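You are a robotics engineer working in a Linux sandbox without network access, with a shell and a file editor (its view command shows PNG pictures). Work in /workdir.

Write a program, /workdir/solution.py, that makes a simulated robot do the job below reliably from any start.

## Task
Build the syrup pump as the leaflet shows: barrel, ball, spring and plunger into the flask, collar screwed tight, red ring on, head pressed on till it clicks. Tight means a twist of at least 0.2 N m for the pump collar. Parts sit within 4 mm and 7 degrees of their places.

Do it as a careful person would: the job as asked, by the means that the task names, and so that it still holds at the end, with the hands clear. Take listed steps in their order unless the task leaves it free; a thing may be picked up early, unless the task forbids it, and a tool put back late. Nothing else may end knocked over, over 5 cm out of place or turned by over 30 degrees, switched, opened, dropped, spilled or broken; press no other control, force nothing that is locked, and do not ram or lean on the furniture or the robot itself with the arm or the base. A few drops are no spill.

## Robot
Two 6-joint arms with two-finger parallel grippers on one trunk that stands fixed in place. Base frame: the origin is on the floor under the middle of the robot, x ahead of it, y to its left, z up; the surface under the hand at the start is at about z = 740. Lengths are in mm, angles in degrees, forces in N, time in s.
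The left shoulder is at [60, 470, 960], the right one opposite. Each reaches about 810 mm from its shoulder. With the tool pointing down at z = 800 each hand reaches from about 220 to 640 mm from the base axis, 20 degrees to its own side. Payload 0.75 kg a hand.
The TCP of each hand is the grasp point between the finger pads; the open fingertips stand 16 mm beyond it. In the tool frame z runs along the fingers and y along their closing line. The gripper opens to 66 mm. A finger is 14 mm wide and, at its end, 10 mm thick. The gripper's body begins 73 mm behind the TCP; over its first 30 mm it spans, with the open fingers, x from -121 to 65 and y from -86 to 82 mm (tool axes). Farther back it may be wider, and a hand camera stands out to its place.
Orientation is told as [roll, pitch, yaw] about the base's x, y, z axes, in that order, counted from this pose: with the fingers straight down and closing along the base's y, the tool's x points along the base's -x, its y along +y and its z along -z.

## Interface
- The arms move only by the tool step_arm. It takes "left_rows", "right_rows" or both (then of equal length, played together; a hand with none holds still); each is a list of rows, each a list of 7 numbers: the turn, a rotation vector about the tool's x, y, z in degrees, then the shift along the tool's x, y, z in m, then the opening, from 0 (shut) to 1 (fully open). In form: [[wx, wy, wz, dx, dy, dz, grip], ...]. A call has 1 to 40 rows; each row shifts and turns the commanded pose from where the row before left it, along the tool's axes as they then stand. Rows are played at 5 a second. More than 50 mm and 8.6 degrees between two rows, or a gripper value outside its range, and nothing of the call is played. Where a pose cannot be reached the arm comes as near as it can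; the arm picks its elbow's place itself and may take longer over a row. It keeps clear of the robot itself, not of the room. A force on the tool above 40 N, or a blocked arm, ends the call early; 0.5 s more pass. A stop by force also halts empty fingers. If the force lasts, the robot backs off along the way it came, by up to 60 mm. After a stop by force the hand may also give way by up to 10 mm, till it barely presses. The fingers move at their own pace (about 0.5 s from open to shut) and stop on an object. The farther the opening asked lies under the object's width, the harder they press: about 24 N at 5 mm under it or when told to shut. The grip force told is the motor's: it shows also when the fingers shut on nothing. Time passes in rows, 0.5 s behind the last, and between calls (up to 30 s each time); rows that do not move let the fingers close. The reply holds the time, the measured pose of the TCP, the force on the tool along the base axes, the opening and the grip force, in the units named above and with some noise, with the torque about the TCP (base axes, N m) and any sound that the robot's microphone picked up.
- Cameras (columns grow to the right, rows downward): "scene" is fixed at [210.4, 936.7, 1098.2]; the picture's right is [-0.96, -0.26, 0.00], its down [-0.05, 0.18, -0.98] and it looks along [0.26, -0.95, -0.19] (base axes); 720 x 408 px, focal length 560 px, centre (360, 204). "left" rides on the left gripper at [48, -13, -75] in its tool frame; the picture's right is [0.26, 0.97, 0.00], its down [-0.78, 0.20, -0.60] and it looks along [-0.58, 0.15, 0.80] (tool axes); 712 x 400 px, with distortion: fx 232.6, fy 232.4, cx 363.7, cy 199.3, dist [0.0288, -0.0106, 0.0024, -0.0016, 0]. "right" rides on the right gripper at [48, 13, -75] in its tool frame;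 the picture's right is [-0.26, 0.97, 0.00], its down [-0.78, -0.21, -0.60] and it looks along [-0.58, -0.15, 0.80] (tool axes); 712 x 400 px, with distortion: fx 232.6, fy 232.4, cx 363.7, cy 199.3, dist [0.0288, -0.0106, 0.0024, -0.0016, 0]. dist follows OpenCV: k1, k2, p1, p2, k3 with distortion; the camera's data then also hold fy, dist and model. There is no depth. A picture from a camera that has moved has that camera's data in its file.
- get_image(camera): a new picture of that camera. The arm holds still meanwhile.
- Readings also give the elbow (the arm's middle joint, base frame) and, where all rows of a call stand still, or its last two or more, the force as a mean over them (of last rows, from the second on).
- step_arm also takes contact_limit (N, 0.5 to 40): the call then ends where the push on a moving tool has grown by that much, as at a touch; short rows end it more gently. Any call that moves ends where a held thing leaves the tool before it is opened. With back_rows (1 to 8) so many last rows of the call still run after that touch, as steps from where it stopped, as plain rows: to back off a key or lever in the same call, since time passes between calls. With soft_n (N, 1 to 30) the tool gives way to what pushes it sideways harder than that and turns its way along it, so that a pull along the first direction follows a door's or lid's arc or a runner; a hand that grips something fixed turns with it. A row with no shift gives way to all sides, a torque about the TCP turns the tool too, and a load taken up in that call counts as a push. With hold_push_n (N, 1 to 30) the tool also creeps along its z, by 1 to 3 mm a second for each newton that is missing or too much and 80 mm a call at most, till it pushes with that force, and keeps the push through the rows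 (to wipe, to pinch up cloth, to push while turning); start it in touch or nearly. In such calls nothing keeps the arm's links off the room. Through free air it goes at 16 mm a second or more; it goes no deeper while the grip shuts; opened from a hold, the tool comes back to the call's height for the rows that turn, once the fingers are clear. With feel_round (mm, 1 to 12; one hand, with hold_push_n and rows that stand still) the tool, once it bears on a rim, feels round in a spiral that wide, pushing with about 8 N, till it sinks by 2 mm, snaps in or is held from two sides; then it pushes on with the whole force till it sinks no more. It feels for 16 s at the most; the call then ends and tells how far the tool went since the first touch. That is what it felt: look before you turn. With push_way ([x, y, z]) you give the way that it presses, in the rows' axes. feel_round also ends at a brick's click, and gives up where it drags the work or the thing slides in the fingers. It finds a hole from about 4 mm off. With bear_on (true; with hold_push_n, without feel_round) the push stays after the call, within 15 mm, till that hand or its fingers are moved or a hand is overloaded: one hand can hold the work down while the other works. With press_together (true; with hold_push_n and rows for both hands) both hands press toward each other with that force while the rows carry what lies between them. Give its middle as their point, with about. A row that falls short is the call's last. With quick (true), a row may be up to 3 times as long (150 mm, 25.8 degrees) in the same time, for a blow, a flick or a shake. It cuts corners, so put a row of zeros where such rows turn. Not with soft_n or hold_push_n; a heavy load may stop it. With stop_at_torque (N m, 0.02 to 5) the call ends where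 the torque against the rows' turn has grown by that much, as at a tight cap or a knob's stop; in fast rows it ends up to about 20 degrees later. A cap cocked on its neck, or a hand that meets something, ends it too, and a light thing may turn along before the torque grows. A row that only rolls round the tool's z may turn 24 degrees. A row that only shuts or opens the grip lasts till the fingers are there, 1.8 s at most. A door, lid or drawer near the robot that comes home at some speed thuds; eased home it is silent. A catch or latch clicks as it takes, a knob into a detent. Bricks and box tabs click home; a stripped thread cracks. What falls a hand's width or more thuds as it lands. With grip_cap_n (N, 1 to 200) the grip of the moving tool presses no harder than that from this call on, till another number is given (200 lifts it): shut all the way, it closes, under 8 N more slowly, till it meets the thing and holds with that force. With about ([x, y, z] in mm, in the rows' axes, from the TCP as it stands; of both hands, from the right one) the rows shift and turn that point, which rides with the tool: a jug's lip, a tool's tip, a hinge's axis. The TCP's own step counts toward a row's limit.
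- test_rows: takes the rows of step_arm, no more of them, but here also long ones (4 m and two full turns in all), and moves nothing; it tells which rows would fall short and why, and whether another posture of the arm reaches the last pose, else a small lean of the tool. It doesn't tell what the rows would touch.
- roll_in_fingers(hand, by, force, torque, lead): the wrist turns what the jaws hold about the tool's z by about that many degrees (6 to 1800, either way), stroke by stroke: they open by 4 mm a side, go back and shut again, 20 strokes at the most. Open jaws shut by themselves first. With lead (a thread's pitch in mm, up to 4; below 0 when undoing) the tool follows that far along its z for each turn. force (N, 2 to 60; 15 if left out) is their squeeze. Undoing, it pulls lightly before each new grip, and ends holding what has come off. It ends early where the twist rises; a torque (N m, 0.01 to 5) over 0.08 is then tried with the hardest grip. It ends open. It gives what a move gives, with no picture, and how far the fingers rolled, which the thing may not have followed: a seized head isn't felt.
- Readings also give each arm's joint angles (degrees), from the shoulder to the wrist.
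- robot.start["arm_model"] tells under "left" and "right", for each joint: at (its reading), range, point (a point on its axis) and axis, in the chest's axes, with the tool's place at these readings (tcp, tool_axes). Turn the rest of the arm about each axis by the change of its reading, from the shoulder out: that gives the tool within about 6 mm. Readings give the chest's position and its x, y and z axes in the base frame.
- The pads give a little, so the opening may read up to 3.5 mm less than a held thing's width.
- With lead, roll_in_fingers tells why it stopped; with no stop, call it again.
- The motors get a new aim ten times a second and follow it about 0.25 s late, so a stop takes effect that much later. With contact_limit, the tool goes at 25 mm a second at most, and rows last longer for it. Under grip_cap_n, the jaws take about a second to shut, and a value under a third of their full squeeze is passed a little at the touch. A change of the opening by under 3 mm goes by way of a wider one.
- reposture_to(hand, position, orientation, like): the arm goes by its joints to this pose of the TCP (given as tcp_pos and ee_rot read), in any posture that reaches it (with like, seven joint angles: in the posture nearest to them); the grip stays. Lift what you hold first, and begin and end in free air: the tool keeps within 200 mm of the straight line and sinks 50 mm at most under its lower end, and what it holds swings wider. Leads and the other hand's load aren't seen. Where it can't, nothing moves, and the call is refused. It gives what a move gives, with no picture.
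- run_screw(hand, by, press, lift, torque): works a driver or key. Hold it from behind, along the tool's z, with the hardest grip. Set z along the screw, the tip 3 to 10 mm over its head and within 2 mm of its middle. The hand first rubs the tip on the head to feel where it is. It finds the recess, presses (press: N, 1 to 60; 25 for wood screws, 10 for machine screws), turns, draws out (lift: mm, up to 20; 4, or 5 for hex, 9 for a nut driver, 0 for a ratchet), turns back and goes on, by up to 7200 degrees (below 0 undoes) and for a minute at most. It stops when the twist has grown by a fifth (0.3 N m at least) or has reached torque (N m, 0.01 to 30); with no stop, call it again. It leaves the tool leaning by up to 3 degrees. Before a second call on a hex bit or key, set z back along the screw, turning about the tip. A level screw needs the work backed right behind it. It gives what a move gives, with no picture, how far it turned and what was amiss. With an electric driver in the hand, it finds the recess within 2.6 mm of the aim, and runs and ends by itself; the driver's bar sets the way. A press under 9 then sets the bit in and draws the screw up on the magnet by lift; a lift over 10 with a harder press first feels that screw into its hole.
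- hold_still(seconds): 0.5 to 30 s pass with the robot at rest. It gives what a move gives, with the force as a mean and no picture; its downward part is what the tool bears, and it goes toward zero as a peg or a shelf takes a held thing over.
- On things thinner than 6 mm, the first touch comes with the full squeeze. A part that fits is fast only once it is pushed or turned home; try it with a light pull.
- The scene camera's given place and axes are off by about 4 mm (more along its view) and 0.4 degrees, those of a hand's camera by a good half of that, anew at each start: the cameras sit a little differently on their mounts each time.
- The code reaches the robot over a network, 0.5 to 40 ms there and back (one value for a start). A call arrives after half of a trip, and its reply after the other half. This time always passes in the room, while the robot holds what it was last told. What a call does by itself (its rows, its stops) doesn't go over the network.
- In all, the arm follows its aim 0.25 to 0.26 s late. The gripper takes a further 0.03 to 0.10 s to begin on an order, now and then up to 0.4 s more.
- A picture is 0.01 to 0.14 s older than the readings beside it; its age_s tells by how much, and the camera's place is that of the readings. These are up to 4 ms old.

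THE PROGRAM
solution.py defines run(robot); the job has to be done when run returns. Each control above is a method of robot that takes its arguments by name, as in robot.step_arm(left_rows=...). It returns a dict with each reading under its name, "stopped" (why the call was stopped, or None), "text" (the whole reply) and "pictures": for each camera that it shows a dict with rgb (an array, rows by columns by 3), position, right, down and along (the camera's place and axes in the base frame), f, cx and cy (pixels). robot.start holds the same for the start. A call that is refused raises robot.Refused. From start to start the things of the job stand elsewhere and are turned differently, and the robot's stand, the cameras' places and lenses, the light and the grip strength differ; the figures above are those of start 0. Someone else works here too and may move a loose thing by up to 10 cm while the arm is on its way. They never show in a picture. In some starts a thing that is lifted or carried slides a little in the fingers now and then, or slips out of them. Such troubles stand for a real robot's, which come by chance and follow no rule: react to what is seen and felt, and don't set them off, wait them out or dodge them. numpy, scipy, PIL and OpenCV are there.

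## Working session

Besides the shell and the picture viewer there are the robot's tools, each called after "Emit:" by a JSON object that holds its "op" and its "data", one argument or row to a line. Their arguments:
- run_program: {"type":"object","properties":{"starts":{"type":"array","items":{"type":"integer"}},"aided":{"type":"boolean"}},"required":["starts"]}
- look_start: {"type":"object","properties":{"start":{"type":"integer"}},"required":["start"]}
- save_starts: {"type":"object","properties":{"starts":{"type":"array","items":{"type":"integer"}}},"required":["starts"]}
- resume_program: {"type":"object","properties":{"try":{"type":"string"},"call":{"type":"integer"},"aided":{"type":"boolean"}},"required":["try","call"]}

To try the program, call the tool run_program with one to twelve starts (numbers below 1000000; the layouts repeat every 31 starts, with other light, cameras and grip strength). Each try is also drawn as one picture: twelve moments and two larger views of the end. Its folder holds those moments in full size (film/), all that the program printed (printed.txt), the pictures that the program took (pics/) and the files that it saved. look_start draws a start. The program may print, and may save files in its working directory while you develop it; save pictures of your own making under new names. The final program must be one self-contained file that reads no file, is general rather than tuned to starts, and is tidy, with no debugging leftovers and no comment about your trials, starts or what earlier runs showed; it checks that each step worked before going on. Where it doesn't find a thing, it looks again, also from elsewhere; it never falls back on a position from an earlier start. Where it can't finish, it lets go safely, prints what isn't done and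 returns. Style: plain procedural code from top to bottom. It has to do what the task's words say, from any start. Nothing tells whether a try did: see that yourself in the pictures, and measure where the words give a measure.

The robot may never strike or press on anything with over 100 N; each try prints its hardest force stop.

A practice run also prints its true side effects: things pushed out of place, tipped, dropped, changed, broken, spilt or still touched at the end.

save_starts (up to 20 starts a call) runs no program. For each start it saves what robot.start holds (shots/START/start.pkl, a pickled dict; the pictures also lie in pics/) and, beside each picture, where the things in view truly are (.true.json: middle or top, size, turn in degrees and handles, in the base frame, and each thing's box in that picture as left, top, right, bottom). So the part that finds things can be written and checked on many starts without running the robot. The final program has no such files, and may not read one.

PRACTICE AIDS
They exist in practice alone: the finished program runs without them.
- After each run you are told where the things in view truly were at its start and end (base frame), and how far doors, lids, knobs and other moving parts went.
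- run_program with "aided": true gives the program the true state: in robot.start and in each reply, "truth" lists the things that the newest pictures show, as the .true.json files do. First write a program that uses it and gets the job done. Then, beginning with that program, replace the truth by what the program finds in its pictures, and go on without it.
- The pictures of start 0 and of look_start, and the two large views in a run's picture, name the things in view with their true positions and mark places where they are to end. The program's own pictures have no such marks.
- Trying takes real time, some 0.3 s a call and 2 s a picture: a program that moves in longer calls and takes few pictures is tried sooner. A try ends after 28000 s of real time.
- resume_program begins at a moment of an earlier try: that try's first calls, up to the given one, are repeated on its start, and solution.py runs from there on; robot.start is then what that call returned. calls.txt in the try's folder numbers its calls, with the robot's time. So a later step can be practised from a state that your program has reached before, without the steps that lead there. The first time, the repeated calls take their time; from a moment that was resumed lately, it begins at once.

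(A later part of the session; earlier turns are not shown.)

Emit:
{"op": "run_program", "data": {
  "starts": [1,2,3,4,5,6,7,8,9,10,11,13],
  "aided": true
}}

```text
start 1: the program ran to its end; ended at 910 s after 629 calls; force stops 0; side effects: none; picture: runs/028_start1/film.png
truly, at the start (base frame, mm): syrup flask middle [428.0, 176.0, 815.0], turned -158.0 degrees; pump barrel middle [396.0, -93.0, 760.0], turned 36.0 degrees; valve ball middle [488.0, -104.0, 754.0], turned 58.0 degrees; pump spring middle [429.0, -281.0, 763.0], turned -130.0 degrees; pump plunger middle [480.0, -180.0, 785.0], turned -90.0 degrees; portion ring middle [276.0, 30.0, 746.0], turned 60.0 degrees; pump collar middle [493.0, 62.0, 750.0], turned -86.0 degrees; pump head middle [549.0, -232.0, 762.0], turned 96.0 degrees; pump parts board middle [375.0, -185.0, 766.0], turned -90.0 degrees; pump leaflet middle [657.0, 126.0, 873.0], turned -88.0 degrees
truly, at the end (base frame, mm): syrup flask middle [427.0, 176.0, 815.0], turned -159.0 degrees; portion ring middle [427.0, 176.0, 903.0], turned 59.0 degrees; pump collar middle [427.0, 176.0, 886.0], turned -91.0 degrees; pump head middle [420.0, 195.0, 945.0], turned -160.0 degrees; scrap tray middle [435.0, 660.0, 755.0], turned -90.0 degrees; pump parts board middle [375.0, -185.0, 766.0], turned -90.0 degrees
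pump True d [ 0.21 -0.05 -0.88] like 0.56 [0.   0.01 1.  ]
[531 759s] on pump ring True at [ -1.96   1.11 159.57] tilt 1.3 yaw 0.9 like 0.55 <true d[-1.  1.] low 156.5 tilt 0 relyaw -142>
the ring is in place
[531 759s] == add head
[537 769s] sight head moved [-1.24  0.43  0.49] ax [-0. -0.  1.] like 0.54
[537 769s] grip right cost 6.2 gap 30.0 pinch (22, 32) tilt 0
[548 785s] load head like 0.56 d [-0.83 -0.14 -0.73] lean 0.2>0.7 y 0.2 w 31.0 <err [-0.5  1.9  1.4] tilt 0/0>
[548 785s] took head [('right', 31.0, 0.3)]
[548 785s] put down right
[550 790s] load head like 0.58 d [-0.07 -0.02  0.16] lean 0.7>0.6 y 0.1 w 30.2 <err [-2.4  0.7  0.6] tilt 0/1>
[555 797s] let go head held at [2.16 1.95 0.38] F [-2.1, -2.0, -0.7]
[564 816s] sight head moved [ 4.18 -0.03 -0.96] ax [-0.  0.  1.] like 0.55
[564 816s] grip left cost 0.2 gap 30.0 pinch (22, 32) tilt 0
[571 828s] load head like 0.53 d [ 0.06  0.11 -1.4 ] lean -0.2>0.1 y -0.4 w 30.3 <err [-0.  -0.9 -0.4] tilt 0/0>
[571 828s] took head [('left', 30.3, 28.9)]
[571 828s] put on head lean 0 angle 90 end 194
[576 838s] load head like 0.60 d [-0.22  0.04  0.39] lean 0.1>1.8 y -0.4 w 30.2 <err [ 0.   0.4 -1.2] tilt 2/2>
[576 838s] pump True d [-0.28  0.02  0.56] like 0.50 [0.   0.01 1.  ]
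the head did not go on
[580 844s] regain
[581 847s] put on head lean 2 angle 90 end 194
[585 851s] load head like 0.61 d [ 0.03 -0.02 -0.05] lean 1.8>1.8 y -0.3 w 30.2 <err [ 0.4  0.2 -0.9] tilt 0/0>
[585 851s] pump True d [-0.05 -0.01  0.38] like 0.54 [ 0.03 -0.01  1.  ]
[594 860s] load head like 0.54 d [ 0.11 -0.04 -0.11] lean 1.8>1.6 y -0.0 w 30.2 <err [-0.2  0.2 -0.8] tilt 0/0>
[594 860s] let go head held at [ 1.57 -0.67  2.88] F [-0.8, 1.7, 5.7]
[601 869s] pump True d [ 0.17  0.08 -0.14] like 0.57 [ 0.03 -0.01  1.  ]
[601 869s] on pump head True at [  0.34   0.19 195.9 ] tilt 0.8 yaw 89.8 like 0.49 <true d[-0.34  0.5 ] low 195.5 tilt 1 relyaw -22>
[601 869s] == finish head
[606 878s] label 111 true 111.0
[612 885s] pump True d [ 0.07 -0.08  0.4 ] like 0.52 [ 0.03 -0.01  1.  ]
[612 885s] on pump head True at [  0.2   -0.03 195.84] tilt 1.3 yaw 89.9 like 0.53 <true d[-0.34  0.5 ] low 195.5 tilt 1 relyaw -22>
[619 895s] !! step_arm snap None
[620 896s] pressed True [1.1, 0.3, 9.9]
[627 904s] pump True d [-0.16  0.18 -0.85] like 0.46 [ 0.03 -0.01  1.  ]
[627 904s] on pump head True at [ -0.6    0.48 191.02] tilt 0.5 yaw 110.4 like 0.54 <true d[-0.33  0.68] low 190.5 tilt 1 relyaw -1>
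the head is in place
[629 910s] END cpu 162

start 2: the program ran to its end; ended at 733 s after 494 calls; force stops 0; side effects: none; picture: runs/028_start2/film.png
truly, at the start (base frame, mm): syrup flask middle [313.0, 289.0, 815.0], turned 31.0 degrees; pump barrel middle [413.0, -77.0, 760.0], turned -123.0 degrees; valve ball middle [287.0, -178.0, 754.0], turned -26.0 degrees; pump spring middle [446.0, 2.0, 763.0], turned -44.0 degrees; pump plunger middle [483.0, -61.0, 785.0], turned -95.0 degrees; portion ring middle [261.0, 175.0, 746.0], turned 98.0 degrees; pump collar middle [521.0, -152.0, 758.0], turned -108.0 degrees; pump head middle [327.0, 144.0, 754.0], turned -34.0 degrees; pump parts board middle [378.0, -58.0, 766.0], turned -95.0 degrees; pump leaflet middle [585.0, 363.0, 873.0], turned -96.0 degrees
truly, at the end (base frame, mm): syrup flask middle [313.0, 290.0, 815.0], turned 30.0 degrees; pump plunger middle [314.0, 291.0, 906.0], turned -52.0 degrees; portion ring middle [313.0, 291.0, 903.0], turned 118.0 degrees; pump collar middle [313.0, 290.0, 886.0], turned -52.0 degrees; pump head middle [325.0, 274.0, 944.0], turned 30.0 degrees; pump leaflet middle [585.0, 363.0, 873.0], turned -96.0 degrees
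he collar is in place
[403 588s] == add ring
[408 599s] sight ring moved [ 0.39  0.09 -0.55] ax [-0. -0.  1.] like 0.59
[408 599s] grip left cost 4.4 gap 15.8 pinch (6.5, 22) tilt 20
[416 610s] load ring like 0.53 d [ 0.18 -0.12 -1.19] lean 20.2>22.8 y -0.5 w 20.5 <err [2.2 3.3 0.3] tilt 3/0>
[416 610s] took ring [('left', 20.5, 32.7)]
[416 610s] put on ring lean 23 angle 150 end 159
[421 616s] load ring like 0.61 d [ 0.32  0.03 -0.38] lean 22.8>22.4 y -1.0 w 20.5 <err [0.2 5.5 0.1] tilt 1/2>
[421 616s] pump True d [-0.7   0.34 -0.15] like 0.46 [0.02 0.02 1.  ]
[426 625s] load ring like 0.33 d [-0.29  0.19 -0.08] lean 22.4>23.4 y -1.3 w 20.5 <err [ 0.5  5.1 -0.1] tilt 1/2>
[426 625s] let go ring held at [2.13 1.   3.02] F [1.5, -0.4, 2.3]
[433 633s] pump True d [0.23 0.06 0.27] like 0.51 [0.02 0.02 1.  ]
[433 633s] on pump ring True at [  1.54   1.28 157.74] tilt 1.3 yaw 0.2 like 0.58 <true d[1. 1.] low 156.5 tilt 0 relyaw 88>
the ring is in place
[433 633s] == add head
[439 641s] sight head moved [ 0.27 -0.91 -0.54] ax [-0.  0.  1.] like 0.54
[439 641s] grip left cost 1.0 gap 23.2 pinch (22, 32) tilt 0
[443 652s] settle left [-0.82 -1.15 -0.35]
[446 654s] load head like 0.47 d [-0.35 -0.02 -0.75] lean 0.2>0.2 y 0.1 w 30.4 <err [ 2.4  4.6 -0.5] tilt 0/0>
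[446 654s] took head [('left', 30.4, 32.5)]
[446 654s] put on head lean 0 angle 285 end 194
[450 662s] load head like 0.53 d [-0.08  0.05  0.11] lean 0.2>0.3 y 0.2 w 30.4 <err [ 0.4  5.2 -1.5] tilt 0/0>
[450 662s] pump True d [-0.32 -0.04 -0.51] like 0.50 [0.01 0.02 1.  ]
[455 670s] load head like 0.43 d [ 0.14 -0.07 -0.25] lean 0.3>0.2 y 0.3 w 30.4 <err [-0.3  5.6 -0.6] tilt 0/0>
[455 670s] let go head held at [1.5  1.4  1.97] F [-1.3, 0.6, 3.2]
[463 679s] pump True d [0.01 0.16 0.57] like 0.51 [0.01 0.02 1.  ]
[463 679s] on pump head True at [  2.3    1.44 194.91] tilt 0.7 yaw -75.0 like 0.53 <true d[1.28 0.92] low 197.5 tilt 0 relyaw -16>
[463 679s] == finish head
[470 698s] label 301 true -60.0
[476 708s] pump True d [0.04 0.11 0.4 ] like 0.50 [0.01 0.02 1.  ]
[476 708s] on pump head True at [  2.45   1.38 194.59] tilt 0.8 yaw -75.0 like 0.47 <true d[1.28 0.92] low 197.5 tilt 0 relyaw -16>
[484 718s] !! step_arm snap None
[485 720s] pressed True [0.0, 0.2, 12.2]
[492 727s] pump True d [ 0.2  -0.14 -0.55] like 0.46 [0.01 0.02 1.  ]
[492 727s] on pump head True at [  2.54   1.23 188.09] tilt 1.0 yaw -59.0 like 0.51 <true d[2.25 0.89] low 189.5 tilt 1 relyaw 0>
the head is in place
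[494 733s] END cpu 133

start 3: the program ran to its end; ended at 765 s after 505 calls; force stops 0; side effects: none; picture: runs/028_start3/film.png
truly, at the start (base frame, mm): syrup flask middle [416.0, 280.0, 815.0], turned -86.0 degrees; pump barrel middle [622.0, 76.0, 755.0], turned 31.0 degrees; valve ball middle [560.0, -233.0, 746.0], turned 158.0 degrees; pump spring middle [306.0, -138.0, 755.0], turned 123.0 degrees; pump plunger middle [583.0, -78.0, 785.0], turned -91.0 degrees; portion ring middle [537.0, 25.0, 754.0], turned -116.0 degrees; pump collar middle [436.0, 20.0, 758.0], turned 137.0 degrees; pump head middle [612.0, 1.0, 762.0], turned 69.0 degrees; pump parts board middle [478.0, -82.0, 766.0], turned -91.0 degrees
truly, at the end (base frame, mm): syrup flask middle [416.0, 281.0, 815.0], turned -86.0 degrees; pump plunger middle [415.0, 280.0, 906.0], turned -39.0 degrees; portion ring middle [416.0, 280.0, 903.0], turned -101.0 degrees; pump collar middle [416.0, 281.0, 886.0], turned 149.0 degrees; pump head middle [434.0, 274.0, 952.0], turned 75.0 degrees
671s] pump True d [ 0.57  0.05 -0.2 ] like 0.49 [-0.01  0.    1.  ]
[441 671s] on pump ring True at [ -1.61   0.51 157.17] tilt 0.8 yaw -0.0 like 0.52 <true d[-2. -1.] low 156.5 tilt 0 relyaw -16>
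the ring is in place
[441 671s] == add head
[446 681s] sight head moved [-0.56  0.45 -0.19] ax [0. 0. 1.] like 0.43
[446 681s] grip left cost 6.4 gap 30.0 pinch (22, 32) tilt 35
[453 694s] load head like 0.46 d [-0.22 -0.02 -0.54] lean -34.9>-35.0 y 0.1 w 30.6 <err [-1.6 -1.4  0.4] tilt 0/0>
[453 694s] took head [('left', 30.6, 33.4)]
[453 694s] put on head lean -35 angle 345 end 194
[458 703s] load head like 0.52 d [-0.    0.03  0.11] lean -35.0>-35.0 y 0.0 w 30.6 <err [-2.5 -0.5 -1.5] tilt 0/0>
[458 703s] pump True d [-0.41  0.02 -0.24] like 0.48 [-0.01  0.    1.  ]
the head did not go on
[469 715s] regain
[470 717s] put on head lean -35 angle 345 end 194
[474 722s] load head like 0.52 d [ 0.07 -0.01 -0.03] lean -35.0>-35.0 y 0.0 w 30.6 <err [-2.2 -0.2 -1.4] tilt 0/0>
[474 722s] pump True d [-0.02  0.15  0.35] like 0.50 [-0.01  0.    1.  ]
[484 733s] load head like 0.48 d [ 0.06 -0.01 -0.03] lean -35.0>-35.1 y 0.1 w 30.6 <err [-2.4 -0.1 -0.6] tilt 1/1>
[484 733s] let go head held at [ 1.65 -0.1   2.66] F [4.0, -1.3, 4.8]
[492 742s] pump True d [-0.53  0.09  0.22] like 0.55 [-0.01  0.    1.  ]
[492 742s] on pump head True at [  0.55  -1.07 195.84] tilt 1.9 yaw -176.5 like 0.38 <true d[-0.84 -1.95] low 197.5 tilt 2 relyaw 161>
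[492 742s] == finish head
[497 749s] label 184 true -176.0
[502 757s] pump True d [ 0.91 -0.47  0.7 ] like 0.53 [-0.01  0.    1.  ]
[502 757s] on pump head True at [ -0.41  -0.68 196.06] tilt 1.5 yaw -14.6 like 0.52 <true d[-0.84 -1.95] low 197.5 tilt 2 relyaw 161>
the head is out of reach for turning
[502 757s] regain
the head is out of reach for turning
[502 757s] regain
the head is out of reach for turning
[502 757s] regain
the head is out of reach for turning
[502 757s] regain
the head is out of reach for turning
[502 757s] regain
the head is out of reach for turning
[502 757s] regain
the head is out of reach for turning
[502 757s] regain
the head is out of reach for turning
[502 757s] regain
the head is out of reach for turning
[502 757s] regain
the head is out of reach for turning
[502 757s] regain
the head is out of reach for turning
[502 757s] regain
the head is out of reach for turning
[502 757s] regain
Not done: head, because the head could not be pressed home with its spout over the label
[502 757s] regain
[505 765s] END cpu 139

start 4: the program ran to its end; ended at 971 s after 616 calls; force stops 0; side effects: none; picture: runs/028_start4/film.png
truly, at the start (base frame, mm): syrup flask middle [401.0, 123.0, 815.0], turned -89.0 degrees; pump barrel middle [319.0, -206.0, 760.0], turned 60.0 degrees; pump spring middle [275.0, -289.0, 747.0], turned 0.0 degrees; pump plunger middle [480.0, -130.0, 785.0], turned -90.0 degrees; portion ring middle [303.0, -38.0, 754.0], turned -131.0 degrees; pump collar middle [405.0, -287.0, 754.0], turned -53.0 degrees; pump head middle [366.0, -121.0, 762.0], turned 124.0 degrees; pump parts board middle [375.0, -135.0, 766.0], turned -90.0 degrees; pump leaflet middle [647.0, 115.0, 873.0], turned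 -90.0 degrees
truly, at the end (base frame, mm): syrup flask middle [400.0, 123.0, 815.0], turned -88.0 degrees; portion ring middle [400.0, 123.0, 903.0], turned -120.0 degrees; pump collar middle [400.0, 123.0, 886.0], turned 160.0 degrees; pump head middle [379.0, 121.0, 945.0], turned -86.0 degrees
1.47] lean 0.6>3.7 y -0.1 w 20.7 <err [ 1.  -4.3 -0.7] tilt 4/0>
[519 830s] took ring [('left', 20.7, 33.2)]
[519 830s] put on ring lean 4 angle 120 end 159
[524 840s] load ring like 0.49 d [ 0.03 -0.07 -0.04] lean 3.7>5.0 y -0.6 w 20.7 <err [ 2.2 -5.5 -0.7] tilt 2/3>
[524 840s] pump True d [-0.28  0.45  0.59] like 0.52 [0. 0. 1.]
[529 849s] load ring like 0.14 d [ 0.55 -0.07 -1.18] lean 5.0>3.5 y -0.7 w 20.7 <err [ 2.  -5.   1.2] tilt 2/5>
[529 849s] let go ring held at [-1.7   0.76  3.08] F [0.8, -1.1, 2.5]
[537 857s] pump True d [ 0.61 -0.38 -1.42] like 0.49 [0. 0. 1.]
[537 857s] on pump ring True at [ -1.1    0.74 157.82] tilt 1.5 yaw 0.6 like 0.53 <true d[-1.  0.] low 156.5 tilt 0 relyaw -33>
the ring is in place
[537 857s] == add head
[542 865s] sight head moved [ 0.93 -2.96 -1.43] ax [0. 0. 1.] like 0.47
[542 865s] grip left cost 7.6 gap 30.0 pinch (22, 32) tilt 35
[549 878s] load head like 0.52 d [-0.59 -0.   -0.55] lean -35.1>-34.8 y -0.0 w 30.4 <err [-0.9 -7.  -1. ] tilt 1/1>
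[549 878s] took head [('left', 30.4, 32.8)]
[549 878s] put on head lean -35 angle 90 end 194
[553 886s] load head like 0.53 d [ 0.14  0.04 -0.06] lean -34.8>-34.9 y -0.1 w 30.4 <err [ 1.9 -5.5 -1.4] tilt 0/0>
[553 886s] pump True d [-2.15  2.01  0.8 ] like 0.44 [0.01 0.   1.  ]
the head did not go on
[561 896s] regain
[562 898s] put on head lean -35 angle 90 end 194
[566 902s] load head like 0.53 d [ 0.03 -0.02 -0.  ] lean -34.9>-35.0 y -0.1 w 30.4 <err [ 2.  -5.8 -1.1] tilt 0/0>
[566 902s] pump True d [ 0.03 -0.35  0.19] like 0.44 [0. 0. 1.]
[577 913s] load head like 0.51 d [ 0.04 -0.01 -0.04] lean -35.0>-35.1 y -0.2 w 30.4 <err [ 1.7 -5.7 -1.5] tilt 0/1>
[577 913s] let go head held at [-0.3  -0.73  2.24] F [0.9, -1.7, 3.9]
[585 922s] pump True d [-0.51  0.5   0.8 ] like 0.50 [0. 0. 1.]
[585 922s] on pump head True at [  1.32  -1.65 194.78] tilt 0.9 yaw 89.8 like 0.43 <true d[-1.  -0.5] low 197.5 tilt 1 relyaw -92>
[585 922s] == finish head
[590 930s] label 182 true -178.0
[595 940s] pump True d [ 2.4  -2.09 -1.03] like 0.48 [0. 0. 1.]
[595 940s] on pump head True at [ -0.81  -0.52 196.48] tilt 1.1 yaw 89.5 like 0.45 <true d[-1.  -0.5] low 197.5 tilt 1 relyaw -92>
[605 956s] !! step_arm snap None
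[606 957s] pressed True [0.3, 0.4, 13.8]
[614 965s] pump True d [-0.37  0.01  0.24] like 0.44 [0. 0. 1.]
[614 965s] on pump head True at [ -0.22  -0.33 189.1 ] tilt 0.4 yaw -177.1 like 0.46 <true d[-1.55 -0.64] low 190.5 tilt 0 relyaw 2>
the head is in place
[616 971s] END cpu 181

start 5: the program ran to its end; ended at 819 s after 544 calls; force stops 0; side effects: none; picture: runs/028_start5/film.png
truly, at the start (base frame, mm): syrup flask middle [381.0, 149.0, 815.0], turned -102.0 degrees; pump barrel middle [461.0, 7.0, 760.0], turned 21.0 degrees; valve ball middle [301.0, -45.0, 754.0], turned 72.0 degrees; pump spring middle [380.0, -258.0, 755.0], turned 99.0 degrees; pump plunger middle [530.0, -80.0, 785.0], turned -90.0 degrees; portion ring middle [480.0, 194.0, 746.0], turned 78.0 degrees; pump collar middle [471.0, -170.0, 758.0], turned 141.0 degrees; pump head middle [566.0, -251.0, 754.0], turned -54.0 degrees; pump parts board middle [425.0, -85.0, 766.0], turned -90.0 degrees
truly, at the end (base frame, mm): syrup flask middle [378.0, 150.0, 815.0], turned -107.0 degrees; pump plunger middle [378.0, 151.0, 906.0], turned 138.0 degrees; portion ring middle [379.0, 151.0, 903.0], turned -29.0 degrees; pump collar middle [378.0, 150.0, 886.0], turned 138.0 degrees; pump head middle [360.0, 156.0, 945.0], turned -106.0 degrees
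1>
[440 660s] pump True d [-0.17  0.32  0.18] like 0.53 [ 0.01 -0.    1.  ]
[453 675s] load ring like 0.17 d [ 0.63 -0.18 -1.37] lean 4.9>3.3 y -0.2 w 20.3 <err [-7.3  2.4  1.2] tilt 2/6>
[453 675s] let go ring held at [-0.18  1.33  2.79] F [1.0, -1.1, 1.5]
[461 685s] pump True d [ 0.21 -0.18 -0.29] like 0.53 [ 0.01 -0.    1.  ]
[461 685s] on pump ring True at [  0.14   1.27 157.51] tilt 1.3 yaw -1.4 like 0.56 <true d[1. 1.] low 156.5 tilt 0 relyaw 78>
the ring is in place
[461 685s] == add head
[468 696s] sight head moved [-1.6  -0.19  0.65] ax [ 0. -0.  1.] like 0.48
[468 696s] grip right cost 7.1 gap 30.0 pinch (22, 32) tilt 0
[476 710s] load head like 0.56 d [ 1.59 -0.05 -0.46] lean -0.1>-0.0 y -0.4 w 30.2 <err [-2.2  2.5  1.3] tilt 0/0>
[476 710s] took head [('right', 30.2, 33.2)]
[476 710s] put down right
[478 718s] load head like 0.49 d [-0.11  0.01  0.34] lean -0.0>0.1 y -0.6 w 30.2 <err [-5.4  1.1  3.6] tilt 0/1>
[481 722s] let go head held at [-0.93 -0.39  4.98] F [1.5, 3.0, 0.1]
[490 739s] sight head moved [-0.08 -1.61 -0.12] ax [-0.  0.  1.] like 0.53
[490 739s] grip left cost 0.6 gap 30.0 pinch (22, 32) tilt 0
[497 751s] load head like 0.46 d [ 0.27  0.05 -0.5 ] lean 0.1>0.3 y -0.0 w 30.3 <err [-4.9  0.5  0.2] tilt 0/0>
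[497 751s] took head [('left', 30.3, 33.3)]
[497 751s] put on head lean 0 angle 270 end 194
[502 759s] load head like 0.55 d [ 0.03 -0.06 -0.17] lean 0.3>0.5 y 0.3 w 30.3 <err [-5.9  2.8 -0.3] tilt 0/0>
[502 759s] pump True d [-0.3   0.42  0.43] like 0.56 [ 0.01 -0.01  1.  ]
[507 765s] load head like 0.47 d [ 0.13 -0.04 -0.16] lean 0.5>0.3 y 0.3 w 30.3 <err [-6.2  2.1 -0.9] tilt 0/0>
[507 765s] let go head held at [ 0.   -0.74  0.81] F [4.4, -4.8, 4.3]
[514 773s] pump True d [ 0.2   0.08 -0.22] like 0.59 [ 0.01 -0.01  1.  ]
[514 773s] on pump head True at [  1.64  -0.65 193.8 ] tilt 0.5 yaw -89.6 like 0.49 <true d[ 1.  -0.5] low 196.5 tilt 0 relyaw 107>
[514 773s] == finish head
[519 780s] label 164 true 163.0
[525 786s] pump True d [-0.03 -0.09 -0.57] like 0.58 [ 0.01 -0.01  1.  ]
[525 786s] on pump head True at [  1.36  -0.61 194.53] tilt 0.4 yaw -89.7 like 0.51 <true d[ 1.  -0.5] low 196.5 tilt 0 relyaw 107>
[533 800s] !! step_arm snap None
[534 802s] pressed True [-2.2, 0.9, 12.8]
[542 813s] pump True d [ 0.25 -0.54  0.13] like 0.49 [ 0.01 -0.01  1.  ]
[542 813s] on pump head True at [  0.09   0.82 188.49] tilt 1.3 yaw 164.3 like 0.46 <true d[0.74 0.63] low 190.5 tilt 1 relyaw 1>
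the head is in place
[544 819s] END cpu 154

start 6: the program ran to its end; ended at 1219 s after 756 calls; force stops 0; side effects: none; picture: runs/028_start6/film.png
truly, at the start (base frame, mm): syrup flask middle [528.0, 140.0, 815.0], turned -31.0 degrees; pump barrel middle [404.0, -56.0, 760.0], turned -152.0 degrees; valve ball middle [362.0, -36.0, 754.0], turned -19.0 degrees; pump spring middle [515.0, -116.0, 763.0], turned -85.0 degrees; pump plunger middle [536.0, -74.0, 785.0], turned -91.0 degrees; portion ring middle [339.0, 64.0, 752.0], turned 64.0 degrees; pump collar middle [364.0, -136.0, 758.0], turned 11.0 degrees; pump head middle [582.0, -218.0, 762.0], turned 71.0 degrees; pump parts board middle [431.0, -78.0, 766.0], turned -91.0 degrees
truly, at the end (base frame, mm): syrup flask middle [528.0, 141.0, 815.0], turned -32.0 degrees; pump plunger middle [529.0, 140.0, 906.0], turned -78.0 degrees; portion ring middle [528.0, 140.0, 903.0], turned -113.0 degrees; pump collar middle [528.0, 141.0, 886.0], turned 31.0 degrees; pump head middle [355.0, 21.0, 762.0], turned -21.0 degrees
2, 33.1)]
[659 1046s] put down right
[661 1051s] load head like 0.30 d [-0.01 -0.    0.03] lean -179.6>-179.6 y 0.4 w 30.2 <err [0.1 1.5 3.5] tilt 180/180>
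[667 1058s] let go head held at [-0.14 -0.08  3.26] F [3.2, 4.9, 1.6]
[674 1068s] sight head moved [-0.69 -1.13  2.79] ax [ 0.  0. -1.] like 0.38
[674 1068s] grip right cost 57.3 gap 30.0 pinch (22, 32) tilt 0
[682 1084s] load head like 0.29 d [-0.54 -0.08 -0.7 ] lean -180.0>-179.7 y 0.1 w 30.2 <err [0.2 0.8 3.4] tilt 180/179>
[682 1084s] took head [('right', 30.2, 33.1)]
[682 1084s] put down right
[685 1094s] load head like 0.27 d [ 0.03 -0.   -0.04] lean -179.7>-179.8 y 0.0 w 30.2 <err [-0.1  1.6  3.8] tilt 180/180>
[689 1099s] settle left [-1.79 -2.3  -0.74]
[691 1102s] let go head held at [0.55 0.92 3.02] F [3.5, 5.0, 0.2]
[698 1111s] sight head moved [-0.31 -0.55  2.89] ax [ 0.  0. -1.] like 0.38
[698 1111s] grip right cost 63.0 gap 30.0 pinch (22, 32) tilt 0
[705 1124s] load head like 0.28 d [ 0.01 -0.03 -0.66] lean -179.8>179.9 y -1.0 w 30.3 <err [-0.4  1.1  2.8] tilt 179/179>
[705 1124s] took head [('right', 30.3, 32.9)]
[705 1124s] put down right
[707 1129s] load head like 0.27 d [-0.01 -0.04  0.01] lean 179.9>179.9 y -1.1 w 30.3 <err [-0.1  0.9  3.1] tilt 180/179>
[708 1131s] settle left [ 1.31  0.3  -0.88]
[710 1134s] let go head held at [-0.38  2.24  3.16] F [2.3, 4.3, 1.3]
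[718 1145s] sight head moved [-0.92  1.04  2.67] ax [ 0.  0. -1.] like 0.36
[718 1145s] grip right cost 69.1 gap 30.0 pinch (22, 32) tilt 0
[725 1157s] load head like 0.28 d [-0.29 -0.09 -1.29] lean -180.0>-179.7 y 0.0 w 30.2 <err [0.3 0.9 3.3] tilt 180/180>
[725 1157s] took head [('right', 30.2, 33.1)]
[725 1157s] put down right
[727 1163s] load head like 0.28 d [ 0.02 -0.02 -0.01] lean -179.7>-179.8 y 0.0 w 30.2 <err [-0.6  1.   3.6] tilt 180/180>
[730 1168s] let go head held at [1.57 0.91 3.16] F [2.3, 5.8, 0.4]
[737 1178s] sight head moved [1.43 1.08 2.87] ax [-0.  0. -1.] like 0.37
[737 1178s] grip right cost 75.2 gap 30.0 pinch (22, 32) tilt 0
[745 1194s] load head like 0.30 d [-0.93 -0.07 -1.59] lean 179.8>-179.6 y 0.1 w 30.3 <err [-0.   0.6  3.1] tilt 180/180>
[745 1194s] took head [('right', 30.3, 33.4)]
[745 1194s] put down right
[747 1202s] load head like 0.29 d [-0.    0.02 -0.03] lean -179.6>-179.5 y 0.1 w 30.3 <err [0.3 0.7 3. ] tilt 180/180>
[752 1209s] let go head held at [-0.23  0.64  3.5 ] F [-4.0, -7.3, 0.7]
Not done: head, because the head could not be put on
[754 1213s] regain
[756 1219s] END cpu 295

start 7: the program ran to its end; ended at 891 s after 580 calls; force stops 0; side effects: none; picture: runs/028_start7/film.png
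truly, at the start (base frame, mm): syrup flask middle [466.0, 240.0, 815.0], turned 113.0 degrees; pump barrel middle [509.0, -79.0, 760.0], turned 136.0 degrees; valve ball middle [294.0, -81.0, 754.0], turned 51.0 degrees; pump spring middle [247.0, -96.0, 747.0], turned -92.0 degrees; pump plunger middle [528.0, -26.0, 785.0], turned -90.0 degrees; portion ring middle [367.0, 173.0, 746.0], turned 98.0 degrees; pump collar middle [566.0, 62.0, 758.0], turned -27.0 degrees; pump head middle [399.0, 45.0, 762.0], turned 119.0 degrees; pump parts board middle [423.0, -32.0, 766.0], turned -90.0 degrees
truly, at the end (base frame, mm): syrup flask middle [465.0, 240.0, 815.0], turned 113.0 degrees; pump plunger middle [465.0, 240.0, 906.0], turned -61.0 degrees; portion ring middle [465.0, 240.0, 903.0], turned 171.0 degrees; pump collar middle [465.0, 240.0, 886.0], turned -24.0 degrees; pump head middle [484.0, 248.0, 944.0], turned 112.0 degrees
yaw -137>
the collar is in place
[483 725s] == add ring
[489 740s] sight ring moved [ 0.48 -0.72  1.02] ax [-0.  0.  1.] like 0.59
[489 740s] grip left cost 1.8 gap 16.3 pinch (6.5, 22) tilt 0
[498 752s] load ring like 0.43 d [-0.1   0.05 -0.17] lean -0.0>0.1 y -0.1 w 20.6 <err [2.1 3.  0.6] tilt 0/0>
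[498 752s] took ring [('left', 20.6, 31.5)]
[498 752s] put on ring lean 0 angle 150 end 159
[502 762s] load ring like 0.49 d [-0.02 -0.01  0.09] lean 0.1>0.2 y -0.3 w 20.6 <err [0.1 3.6 0.5] tilt 0/1>
[502 762s] pump True d [-0.54  0.33 -0.13] like 0.51 [-0.  0.  1.]
[509 773s] load ring like 0.21 d [ 0.29 -0.13 -0.48] lean 0.2>-0.7 y -0.4 w 20.6 <err [-0.8  4.4  0.7] tilt 1/1>
[509 773s] let go ring held at [-0.43  0.79  2.77] F [0.4, 0.1, 1.7]
[517 782s] pump True d [ 0.05 -0.01  0.25] like 0.49 [-0. -0.  1.]
[517 782s] on pump ring True at [ -0.8    0.25 156.57] tilt 1.2 yaw 0.5 like 0.54 <true d[-2.  0.] low 156.5 tilt 0 relyaw 58>
the ring is in place
[517 782s] == add head
[522 789s] sight head moved [ 0.44 -0.73  0.  ] ax [-0.  0.  1.] like 0.51
[522 789s] grip left cost 0.3 gap 30.0 pinch (22, 32) tilt 0
[526 798s] settle left [ 1.27 -0.5  -0.81]
[529 802s] load head like 0.43 d [-1.05  0.02 -1.34] lean 0.3>-0.5 y -0.4 w 30.5 <err [2.1 5.  0.1] tilt 1/1>
[529 802s] took head [('left', 30.5, 31.1)]
[529 802s] put on head lean -0 angle 15 end 194
[534 810s] load head like 0.51 d [-0.31  0.02  0.19] lean -0.5>-1.0 y -0.4 w 30.1 <err [-0.2  4.   0.7] tilt 1/1>
[534 810s] pump True d [-0.11  0.15 -0.06] like 0.53 [-0. -0.  1.]
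[541 818s] load head like 0.44 d [ 0.09 -0.02 -0.13] lean -1.0>-1.1 y -0.3 w 30.1 <err [-0.8  4.   0.1] tilt 0/1>
[541 818s] let go head held at [ 0.88 -0.85  1.31] F [2.3, -0.3, 4.6]
[548 826s] pump True d [ 0.36  0.03 -0.08] like 0.57 [-0. -0.  1.]
[548 826s] on pump head True at [  1.3   -0.21 195.13] tilt 1.3 yaw 14.8 like 0.53 <true d[1.08 0.28] low 195.5 tilt 1 relyaw -9>
[548 826s] == finish head
[557 855s] label 23 true 23.0
[563 866s] pump True d [-0.47 -0.24  0.62] like 0.57 [-0. -0.  1.]
[563 866s] on pump head True at [  1.88  -0.1  194.26] tilt 1.3 yaw 14.9 like 0.47 <true d[1.08 0.28] low 195.5 tilt 1 relyaw -9>
[570 876s] !! step_arm snap None
[571 877s] pressed True [-1.8, 1.0, 10.2]
[578 885s] pump True d [0.28 0.21 0.05] like 0.49 [-0. -0.  1.]
[578 885s] on pump head True at [  1.24   0.57 187.95] tilt 1.7 yaw 23.0 like 0.45 <true d[0.92 0.7 ] low 189.5 tilt 2 relyaw -1>
the head is in place
[580 891s] END cpu 158

start 8: the program ran to its end; ended at 691 s after 468 calls; force stops 0; side effects: none; picture: runs/028_start8/film.png
truly, at the start (base frame, mm): syrup flask middle [431.0, 259.0, 815.0], turned -9.0 degrees; pump barrel middle [487.0, -133.0, 760.0], turned -99.0 degrees; valve ball middle [384.0, -48.0, 754.0], turned 76.0 degrees; pump spring middle [354.0, -83.0, 763.0], turned -168.0 degrees; pump plunger middle [530.0, -30.0, 785.0], turned -90.0 degrees; portion ring middle [431.0, 96.0, 754.0], turned -7.0 degrees; pump collar middle [362.0, -208.0, 750.0], turned -60.0 degrees; pump head middle [553.0, 74.0, 762.0], turned 90.0 degrees; pump parts board middle [425.0, -35.0, 766.0], turned -90.0 degrees
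truly, at the end (base frame, mm): syrup flask middle [430.0, 259.0, 815.0], turned -10.0 degrees; pump plunger middle [430.0, 259.0, 906.0], turned -82.0 degrees; portion ring middle [429.0, 259.0, 903.0], turned 4.0 degrees; pump collar middle [430.0, 259.0, 886.0], turned 17.0 degrees; pump head middle [449.0, 263.0, 951.0], turned 105.0 degrees
 y -0.1 w 20.6 <err [-4.4 -0.6 -0.6] tilt 0/0>
[409 593s] took ring [('left', 20.6, 23.8)]
[409 593s] put on ring lean 0 angle 150 end 159
[414 602s] load ring like 0.50 d [ 0.39 -0.14 -0.58] lean 0.3>4.6 y -0.9 w 20.6 <err [-4.7 -0.9  0.1] tilt 4/0>
[414 602s] pump True d [-0.62  0.36 -0.18] like 0.50 [0. 0. 1.]
[420 612s] load ring like 0.22 d [-0.09  0.03 -0.04] lean 4.6>-0.4 y -0.7 w 20.6 <err [-5.3 -0.1 -0.1] tilt 5/5>
[420 612s] let go ring held at [ 0.85 -0.38  5.6 ] F [0.0, 0.2, 2.5]
[428 620s] pump True d [ 0.22 -0.13 -0.26] like 0.49 [-0. -0.  1.]
[428 620s] on pump ring True at [  0.5   -0.2  156.98] tilt 2.0 yaw 0.7 like 0.54 <true d[-1.  1.] low 156.5 tilt 0 relyaw 14>
the ring is in place
[428 620s] == add head
[433 627s] sight head moved [ 0.99 -1.06 -1.59] ax [ 0. -0.  1.] like 0.47
[433 627s] grip left cost 2.3 gap 30.0 pinch (22, 32) tilt 15
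[441 640s] load head like 0.38 d [-0.47  0.01 -0.96] lean -15.1>-15.2 y -0.2 w 30.5 <err [-5.  -1.2 -0.8] tilt 0/0>
[441 640s] took head [('left', 30.5, 24.2)]
[441 640s] put on head lean -15 angle 15 end 194
[445 646s] load head like 0.48 d [-0.09 -0.01  0.08] lean -15.2>-15.2 y -0.1 w 30.6 <err [-4.7 -0.8 -0.4] tilt 0/0>
[445 646s] pump True d [-0.06  0.27  0.13] like 0.54 [-0. -0.  1.]
[451 654s] load head like 0.43 d [-0.01  0.03  0.02] lean -15.2>-15.2 y -0.0 w 30.6 <err [-4.5 -0.7 -1. ] tilt 0/0>
[451 654s] let go head held at [ 1.65 -1.09  2.07] F [-0.3, -0.1, 4.6]
[458 662s] pump True d [-0.14 -0.08  0.9 ] like 0.56 [-0. -0.  1.]
[458 662s] on pump head True at [  2.    -1.55 194.89] tilt 0.1 yaw 15.1 like 0.47 <true d[ 0.16 -1.05] low 196.5 tilt 0 relyaw 115>
[458 662s] == finish head
[466 681s] label 259 true -100.0
the head is out of reach for turning
[466 681s] regain
the head is out of reach for turning
[466 681s] regain
the head is out of reach for turning
[466 681s] regain
the head is out of reach for turning
[466 681s] regain
the head is out of reach for turning
[466 681s] regain
the head is out of reach for turning
[466 681s] regain
the head is out of reach for turning
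[466 681s] regain
the head is out of reach for turning
[466 681s] regain
the head is out of reach for turning
[466 681s] regain
the head is out of reach for turning
[466 681s] regain
the head is out of reach for turning
[466 681s] regain
the head is out of reach for turning
[466 681s] regain
Not done: head, because the head could not be pressed home with its spout over the label
[466 681s] regain
[468 691s] END cpu 130

start 9: the program ran to its end; ended at 911 s after 581 calls; force stops 0; side effects: none; picture: runs/028_start9/film.png
truly, at the start (base frame, mm): syrup flask middle [417.0, 118.0, 815.0], turned 75.0 degrees; pump barrel middle [551.0, -226.0, 760.0], turned 71.0 degrees; valve ball middle [303.0, -323.0, 746.0], turned 121.0 degrees; pump spring middle [409.0, -238.0, 763.0], turned -94.0 degrees; pump plunger middle [580.0, -180.0, 785.0], turned -90.0 degrees; portion ring middle [409.0, 28.0, 746.0], turned 157.0 degrees; pump collar middle [526.0, -102.0, 758.0], turned -80.0 degrees; pump head middle [708.0, -239.0, 754.0], turned 109.0 degrees; pump parts board middle [475.0, -185.0, 766.0], turned -90.0 degrees
truly, at the end (base frame, mm): syrup flask middle [417.0, 118.0, 815.0], turned 74.0 degrees; pump plunger middle [417.0, 119.0, 906.0], turned -47.0 degrees; portion ring middle [417.0, 118.0, 903.0], turned 176.0 degrees; pump collar middle [417.0, 118.0, 886.0], turned -60.0 degrees; pump head middle [406.0, 136.0, 950.0], turned -150.0 degrees; scrap tray middle [535.0, 660.0, 755.0], turned -90.0 degrees
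8, 1.5]
[510 782s] pump True d [ 0.5  -0.23  0.06] like 0.55 [ 0. -0.  1.]
[510 782s] on pump ring True at [ -0.27  -0.38 157.27] tilt 3.0 yaw 0.2 like 0.57 <true d[0. 1.] low 156.5 tilt 0 relyaw 102>
the ring is in place
[510 782s] == add head
[516 794s] sight head moved [-0.63  0.74  1.45] ax [-0.  0.  1.] like 0.52
[516 794s] grip right cost 11.5 gap 18.5 pinch (22, 32) tilt 25
[523 806s] load head like 0.50 d [-0.43 -0.11 -0.48] lean -25.2>-25.4 y 0.1 w 30.5 <err [-0.5 -1.8  1.9] tilt 1/1>
[523 806s] took head [('right', 30.5, 33.0)]
[523 806s] put down right
[526 818s] load head like 0.55 d [ 0.11  0.08 -0.22] lean -25.4>-25.1 y 0.2 w 30.5 <err [-0.2 -0.5  1. ] tilt 0/1>
[529 822s] let go head held at [-0.05  1.43  0.82] F [0.9, 1.1, 0.2]
[538 840s] sight head moved [ 0.6   0.62 -0.02] ax [-0. -0.  1.] like 0.52
[538 840s] grip left cost 0.3 gap 22.5 pinch (22, 32) tilt 0
[545 852s] load head like 0.52 d [-0.04  0.02 -1.04] lean -0.0>0.2 y 0.5 w 29.9 <err [ 0.7 -2.   0.2] tilt 1/1>
[545 852s] took head [('left', 29.9, 33.3)]
[545 852s] put on head lean 0 angle 120 end 194
[550 861s] load head like 0.60 d [ 0.07 -0.06 -0.17] lean 0.2>0.0 y 0.5 w 29.9 <err [ 1.1 -1.4 -0.3] tilt 0/1>
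[550 861s] pump True d [-0.59  0.01 -1.13] like 0.57 [ 0. -0.  1.]
[556 868s] load head like 0.53 d [0.   0.01 0.08] lean 0.0>-0.1 y 0.6 w 29.9 <err [ 1.  -1.3 -0.2] tilt 0/1>
[556 868s] let go head held at [ 0.69 -1.41  1.9 ] F [2.1, -1.7, 6.6]
[563 876s] pump True d [-0.03  0.22  0.73] like 0.54 [ 0. -0.  1.]
[563 876s] on pump head True at [  0.2    0.53 194.39] tilt 1.7 yaw 120.1 like 0.48 <true d[-1.25  1.11] low 195.5 tilt 2 relyaw 136>
[563 876s] == finish head
[579 903s] label 345 true -16.0
the head is out of reach for turning
[579 903s] regain
the head is out of reach for turning
[579 903s] regain
the head is out of reach for turning
[579 903s] regain
the head is out of reach for turning
[579 903s] regain
the head is out of reach for turning
[579 903s] regain
the head is out of reach for turning
[579 903s] regain
the head is out of reach for turning
[579 903s] regain
the head is out of reach for turning
[579 903s] regain
the head is out of reach for turning
[579 903s] regain
the head is out of reach for turning
[579 903s] regain
the head is out of reach for turning
[579 903s] regain
the head is out of reach for turning
[579 903s] regain
Not done: head, because the head could not be pressed home with its spout over the label
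[579 903s] regain
[581 911s] END cpu 172

start 10: the program ran to its end; ended at 198 s after 110 calls; force stops 0; side effects: none; picture: runs/028_start10/film.png
truly, at the start (base frame, mm): syrup flask middle [373.0, 272.0, 815.0], turned -18.0 degrees; pump barrel middle [430.0, -15.0, 760.0], turned 78.0 degrees; valve ball middle [366.0, -56.0, 754.0], turned 39.0 degrees; pump spring middle [247.0, -148.0, 747.0], turned 96.0 degrees; pump plunger middle [533.0, -30.0, 785.0], turned -87.0 degrees; portion ring middle [497.0, 270.0, 746.0], turned -132.0 degrees; pump collar middle [374.0, -185.0, 756.0], turned -56.0 degrees; pump head middle [537.0, 83.0, 762.0], turned 37.0 degrees; pump parts board middle [429.0, -40.0, 766.0], turned -87.0 degrees; pump leaflet middle [710.0, 230.0, 873.0], turned -90.0 degrees
truly, at the end (base frame, mm): syrup flask middle [373.0, 272.0, 815.0], turned -18.0 degrees; pump barrel middle [373.0, 272.0, 824.0], turned 0.0 degrees; valve ball middle [366.0, -56.0, 754.0], turned 39.0 degrees; pump spring middle [247.0, -148.0, 747.0], turned 96.0 degrees; pump plunger middle [533.0, -30.0, 785.0], turned -87.0 degrees; portion ring middle [497.0, 270.0, 746.0], turned -132.0 degrees; pump collar middle [374.0, -185.0, 756.0], turned -56.0 degrees; pump head middle [537.0, 83.0, 762.0], turned 37.0 degrees
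[50 64s] found {'flask': [378.0, 274.0, 815.0], 'ring': [502.0, 272.0, 747.0], 'ball': [373.0, -53.0, 754.0], 'collar': [381.0, -182.0, 756.0], 'head': [532.0, 102.0, 763.0], 'barrel': [436.0, -11.0, 760.0], 'plunger': [539.0, -26.0, 785.0], 'spring': [254.0, -145.0, 748.0]}
[50 64s] == add barrel
[55 103s] sight barrel moved [ 0.9  -1.75 -0.01] ax [ 0.98 -0.2   0.07] like 0.53
[55 103s] grip left cost 5.9 gap 12.2 pinch (108, 23.5) tilt 20
[65 118s] load barrel like 0.47 d [ 0.07 -0.06 -0.38] lean 105.4>105.0 y 0.2 w 22.3 <err [7.4 1.4 0.1] tilt 86/87>
[65 118s] took barrel [('left', 22.3, 33.1)]
[65 118s] put on barrel lean 105 angle 270 end 61
[71 133s] load barrel like 0.42 d [-0.46  0.02  0.94] lean 105.0>105.5 y 0.1 w 22.3 <err [ 4.1 -0.2  3.2] tilt 0/1>
[71 133s] pump True d [ 0.18 -1.41  1.95] like 0.50 
[83 150s] load barrel like 0.31 d [-1.83 -0.08 -1.02] lean 105.5>100.9 y -0.3 w 22.3 <err [ 5.4 -3.   0.6] tilt 5/0>
[83 150s] let go barrel held at [-0.31 -3.12 44.6 ] F [0.2, -1.2, 3.3]
the left arm finds no clear way
[87 156s] regain
the left arm finds no clear way
[88 157s] regain
the left arm finds no clear way
[89 159s] regain
the left arm finds no clear way
[90 161s] regain
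the left arm finds no clear way
[91 163s] regain
the left arm finds no clear way
[92 165s] regain
the left arm finds no clear way
[93 167s] regain
the left arm finds no clear way
[94 168s] regain
the left arm finds no clear way
[95 170s] regain
the left arm finds no clear way
[96 172s] regain
the left arm finds no clear way
[97 173s] regain
the left arm finds no clear way
[98 175s] regain
the left arm finds no clear way
[99 176s] regain
the left arm finds no clear way
[100 178s] regain
the left arm finds no clear way
[101 180s] regain
the left arm finds no clear way
[102 181s] regain
the left arm finds no clear way
[103 183s] regain
the left arm finds no clear way
[104 184s] regain
the left arm finds no clear way
[105 186s] regain
the left arm finds no clear way
[106 188s] regain
the left arm finds no clear way
[107 189s] regain
the left arm finds no clear way
[108 191s] regain
Not done: barrel, ball, spring, plunger, collar, ring, head, because the barrel could not be put on
[108 191s] regain
[110 198s] END cpu 76

start 11: the program ran to its end; ended at 933 s after 616 calls; force stops 0; side effects: none; picture: runs/028_start11/film.png
truly, at the start (base frame, mm): syrup flask middle [506.0, 152.0, 815.0], turned -11.0 degrees; pump barrel middle [481.0, 36.0, 754.0], turned -178.0 degrees; pump spring middle [338.0, -72.0, 763.0], turned 108.0 degrees; pump plunger middle [530.0, -130.0, 785.0], turned -90.0 degrees; portion ring middle [397.0, 120.0, 746.0], turned 60.0 degrees; pump collar middle [444.0, -32.0, 758.0], turned 25.0 degrees; pump head middle [630.0, -178.0, 754.0], turned 154.0 degrees; pump parts board middle [425.0, -135.0, 766.0], turned -90.0 degrees; pump leaflet middle [706.0, 174.0, 873.0], turned -89.0 degrees
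truly, at the end (base frame, mm): syrup flask middle [506.0, 152.0, 815.0], turned -11.0 degrees; pump plunger middle [506.0, 152.0, 906.0], turned 8.0 degrees; portion ring middle [505.0, 153.0, 903.0], turned -127.0 degrees; pump collar middle [506.0, 152.0, 886.0], turned 40.0 degrees; pump head middle [502.0, 133.0, 945.0], turned -12.0 degrees; scrap tray middle [485.0, 710.0, 755.0], turned -90.0 degrees
7   1.27] ax [-0.  0.  1.] like 0.53
[494 747s] grip right cost 10.0 gap 22.6 pinch (22, 32) tilt 20
[503 761s] load head like 0.45 d [-0.56 -0.23 -1.04] lean -20.0>-19.9 y 0.4 w 30.3 <err [9.6 5.7 1.8] tilt 0/0>
[503 761s] took head [('right', 30.3, 33.0)]
[503 761s] put down right
[505 768s] load head like 0.54 d [0.02 0.04 0.04] lean -19.9>-19.7 y 0.7 w 30.3 <err [6.4 1.9 0.1] tilt 0/1>
[508 773s] let go head held at [0.72 1.61 0.57] F [0.0, 0.3, -0.9]
[517 788s] sight head moved [ 1.67  0.13 -1.65] ax [-0.  0.  1.] like 0.52
[517 788s] grip left cost 0.7 gap 30.0 pinch (22, 32) tilt 5
[525 800s] load head like 0.54 d [ 1.05  0.03 -1.02] lean -5.0>-4.8 y -0.1 w 30.5 <err [ 7.8  1.1 -1.6] tilt 0/0>
[525 800s] took head [('left', 30.5, 33.4)]
[525 800s] put on head lean -5 angle 120 end 194
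[530 808s] load head like 0.57 d [-0.05  0.05  0.16] lean -4.8>-4.8 y -0.3 w 30.5 <err [ 6.6  3.  -1. ] tilt 0/0>
[530 808s] pump True d [ 0.34  0.55 -0.47] like 0.59 [-0.01  0.01  1.  ]
the head did not go on
[540 819s] regain
[541 822s] put on head lean -5 angle 120 end 194
[545 824s] load head like 0.57 d [-0.03 -0.    0.02] lean -4.8>-4.9 y -0.3 w 30.5 <err [ 6.6  3.3 -1.4] tilt 0/0>
[545 824s] pump True d [ 0.42 -0.33 -0.05] like 0.57 [-0.01  0.    1.  ]
[555 834s] settle left [ 1.32 -0.56 -0.18]
[558 837s] load head like 0.50 d [ 0.05 -0.01 -0.03] lean -4.9>-4.9 y 0.0 w 30.5 <err [ 6.7  2.7 -0.7] tilt 0/0>
[558 837s] let go head held at [-1.04  0.49  3.13] F [5.4, -3.0, 4.5]
[566 846s] pump True d [-0.12  0.18  0.39] like 0.47 [-0.01  0.    1.  ]
[566 846s] on pump head True at [ -2.24   1.21 196.13] tilt 1.6 yaw 120.1 like 0.47 <true d[-2.25  2.11] low 196.5 tilt 1 relyaw -139>
[566 846s] == finish head
[580 872s] label 258 true -101.0
[585 878s] pump True d [-0.15 -0.14 -0.88] like 0.46 [-0.01  0.    1.  ]
[585 878s] on pump head True at [ -1.76   0.84 197.73] tilt 2.5 yaw 120.1 like 0.58 <true d[-2.25  2.11] low 196.5 tilt 1 relyaw -139>
[598 900s] pump True d [ 0.44 -0.23  0.32] like 0.50 [-0.01  0.    1.  ]
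[598 900s] on pump head True at [ -2.98   0.68 196.82] tilt 1.4 yaw 150.1 like 0.47 <true d[-2.11  1.25] low 196.5 tilt 1 relyaw -109>
[605 914s] !! step_arm snap None
[606 914s] pressed True [3.2, -2.6, 11.9]
[614 926s] pump True d [-0.12  0.3   0.49] like 0.50 [-0.01  0.    1.  ]
[614 926s] on pump head True at [ -0.82  -0.1  189.64] tilt 1.1 yaw -101.6 like 0.48 <true d[0.05 0.07] low 190.5 tilt 2 relyaw -1>
the head is in place
[616 933s] END cpu 165

start 13: the program ran to its end; ended at 916 s after 620 calls; force stops 0; side effects: none; picture: runs/028_start13/film.png
truly, at the start (base frame, mm): syrup flask middle [351.0, 191.0, 815.0], turned 98.0 degrees; pump barrel middle [508.0, 83.0, 752.0], turned -135.0 degrees; valve ball middle [381.0, -123.0, 754.0], turned -63.0 degrees; pump spring middle [459.0, -25.0, 763.0], turned -12.0 degrees; pump plunger middle [480.0, -80.0, 785.0], turned -90.0 degrees; portion ring middle [436.0, 138.0, 746.0], turned -73.0 degrees; pump collar middle [325.0, -171.0, 758.0], turned 26.0 degrees; pump head middle [551.0, -228.0, 754.0], turned 113.0 degrees; pump parts board middle [375.0, -85.0, 766.0], turned -90.0 degrees; pump leaflet middle [660.0, 180.0, 873.0], turned -90.0 degrees
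truly, at the end (base frame, mm): syrup flask middle [349.0, 191.0, 815.0], turned 96.0 degrees; pump plunger middle [349.0, 191.0, 906.0], turned -139.0 degrees; portion ring middle [349.0, 191.0, 903.0], turned -119.0 degrees; pump collar middle [349.0, 191.0, 886.0], turned 55.0 degrees; pump head middle [369.0, 193.0, 944.0], turned 97.0 degrees
w 20.3 <err [-0.3  7.1 -0.2] tilt 0/4>
[521 743s] pump True d [-0.29  0.24 -0.33] like 0.52 [-0.01  0.    1.  ]
[526 752s] load ring like 0.25 d [ 0.14  0.04 -0.52] lean 9.7>6.9 y -0.5 w 20.3 <err [-1.3  6.9  0.9] tilt 3/5>
[526 752s] let go ring held at [-0.27 -0.87  2.67] F [0.1, -1.1, 2.3]
[533 760s] pump True d [0.16 0.13 0.15] like 0.50 [-0.01  0.    1.  ]
[533 760s] on pump ring True at [  0.05   0.43 157.  ] tilt 5.8 yaw -0.6 like 0.58 <true d[ 0. -1.] low 156.5 tilt 0 relyaw 145>
the ring is in place
[533 760s] == add head
[540 772s] sight head moved [-0.63 -0.56  0.66] ax [ 0. -0.  1.] like 0.54
[540 772s] grip right cost 6.0 gap 30.0 pinch (22, 32) tilt 0
[548 786s] load head like 0.60 d [-0.43 -0.05 -0.51] lean -0.3>-0.3 y 0.0 w 30.4 <err [8.1 9.9 0.2] tilt 0/0>
[548 786s] took head [('right', 30.4, 32.9)]
[548 786s] put down right
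[550 792s] load head like 0.56 d [-0.03 -0.01  0.13] lean -0.3>-0.4 y 0.1 w 30.4 <err [ 4.1  7.5 -0.1] tilt 0/0>
[554 799s] let go head held at [-0.4  -0.2  -0.25] F [-0.1, 1.3, -0.9]
[563 814s] sight head moved [-0.06 -1.52 -0.61] ax [-0.  0.  1.] like 0.51
[563 814s] grip left cost 0.5 gap 30.0 pinch (22, 32) tilt 0
[570 826s] load head like 0.50 d [ 0.66  0.07 -0.51] lean 0.2>0.2 y -0.2 w 30.3 <err [3.5 5.9 0.1] tilt 0/0>
[570 826s] took head [('left', 30.3, 33.1)]
[570 826s] put on head lean 0 angle 75 end 194
[575 835s] load head like 0.60 d [-0.06  0.04  0.01] lean 0.2>0.3 y -0.4 w 30.3 <err [-1.8  7.4  0. ] tilt 1/0>
[575 835s] pump True d [-0.23 -0.21 -0.28] like 0.57 [-0.  0.  1.]
[580 841s] load head like 0.54 d [ 0.04 -0.02  0.07] lean 0.3>0.2 y -0.4 w 30.3 <err [-1.2  6.1 -0.4] tilt 0/0>
[580 841s] let go head held at [-0.15 -0.4   0.79] F [0.1, -1.1, 4.9]
[587 850s] pump True d [-0.11  0.41  0.02] like 0.53 [-0.  0.  1.]
[587 850s] on pump head True at [ -0.28   0.19 194.69] tilt 0.6 yaw 75.5 like 0.51 <true d[0.63 0.26] low 195.5 tilt 1 relyaw 68>
[587 850s] == finish head
[596 875s] label 8 true 6.0
[601 884s] pump True d [-0.13 -0.   -0.55] like 0.52 [-0.  0.  1.]
[601 884s] on pump head True at [ -0.17  -0.45 194.78] tilt 0.3 yaw 74.8 like 0.51 <true d[0.63 0.26] low 195.5 tilt 1 relyaw 68>
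[610 899s] !! step_arm snap None
[611 900s] pressed True [1.4, -1.4, 12.9]
[618 910s] pump True d [ 0.43 -0.2   0.74] like 0.48 [-0.  0.  1.]
[618 910s] on pump head True at [  0.06  -0.21 187.64] tilt 1.5 yaw 7.9 like 0.47 <true d[ 0.65 -0.38] low 189.5 tilt 2 relyaw 1>
the head is in place
[620 916s] END cpu 158
```

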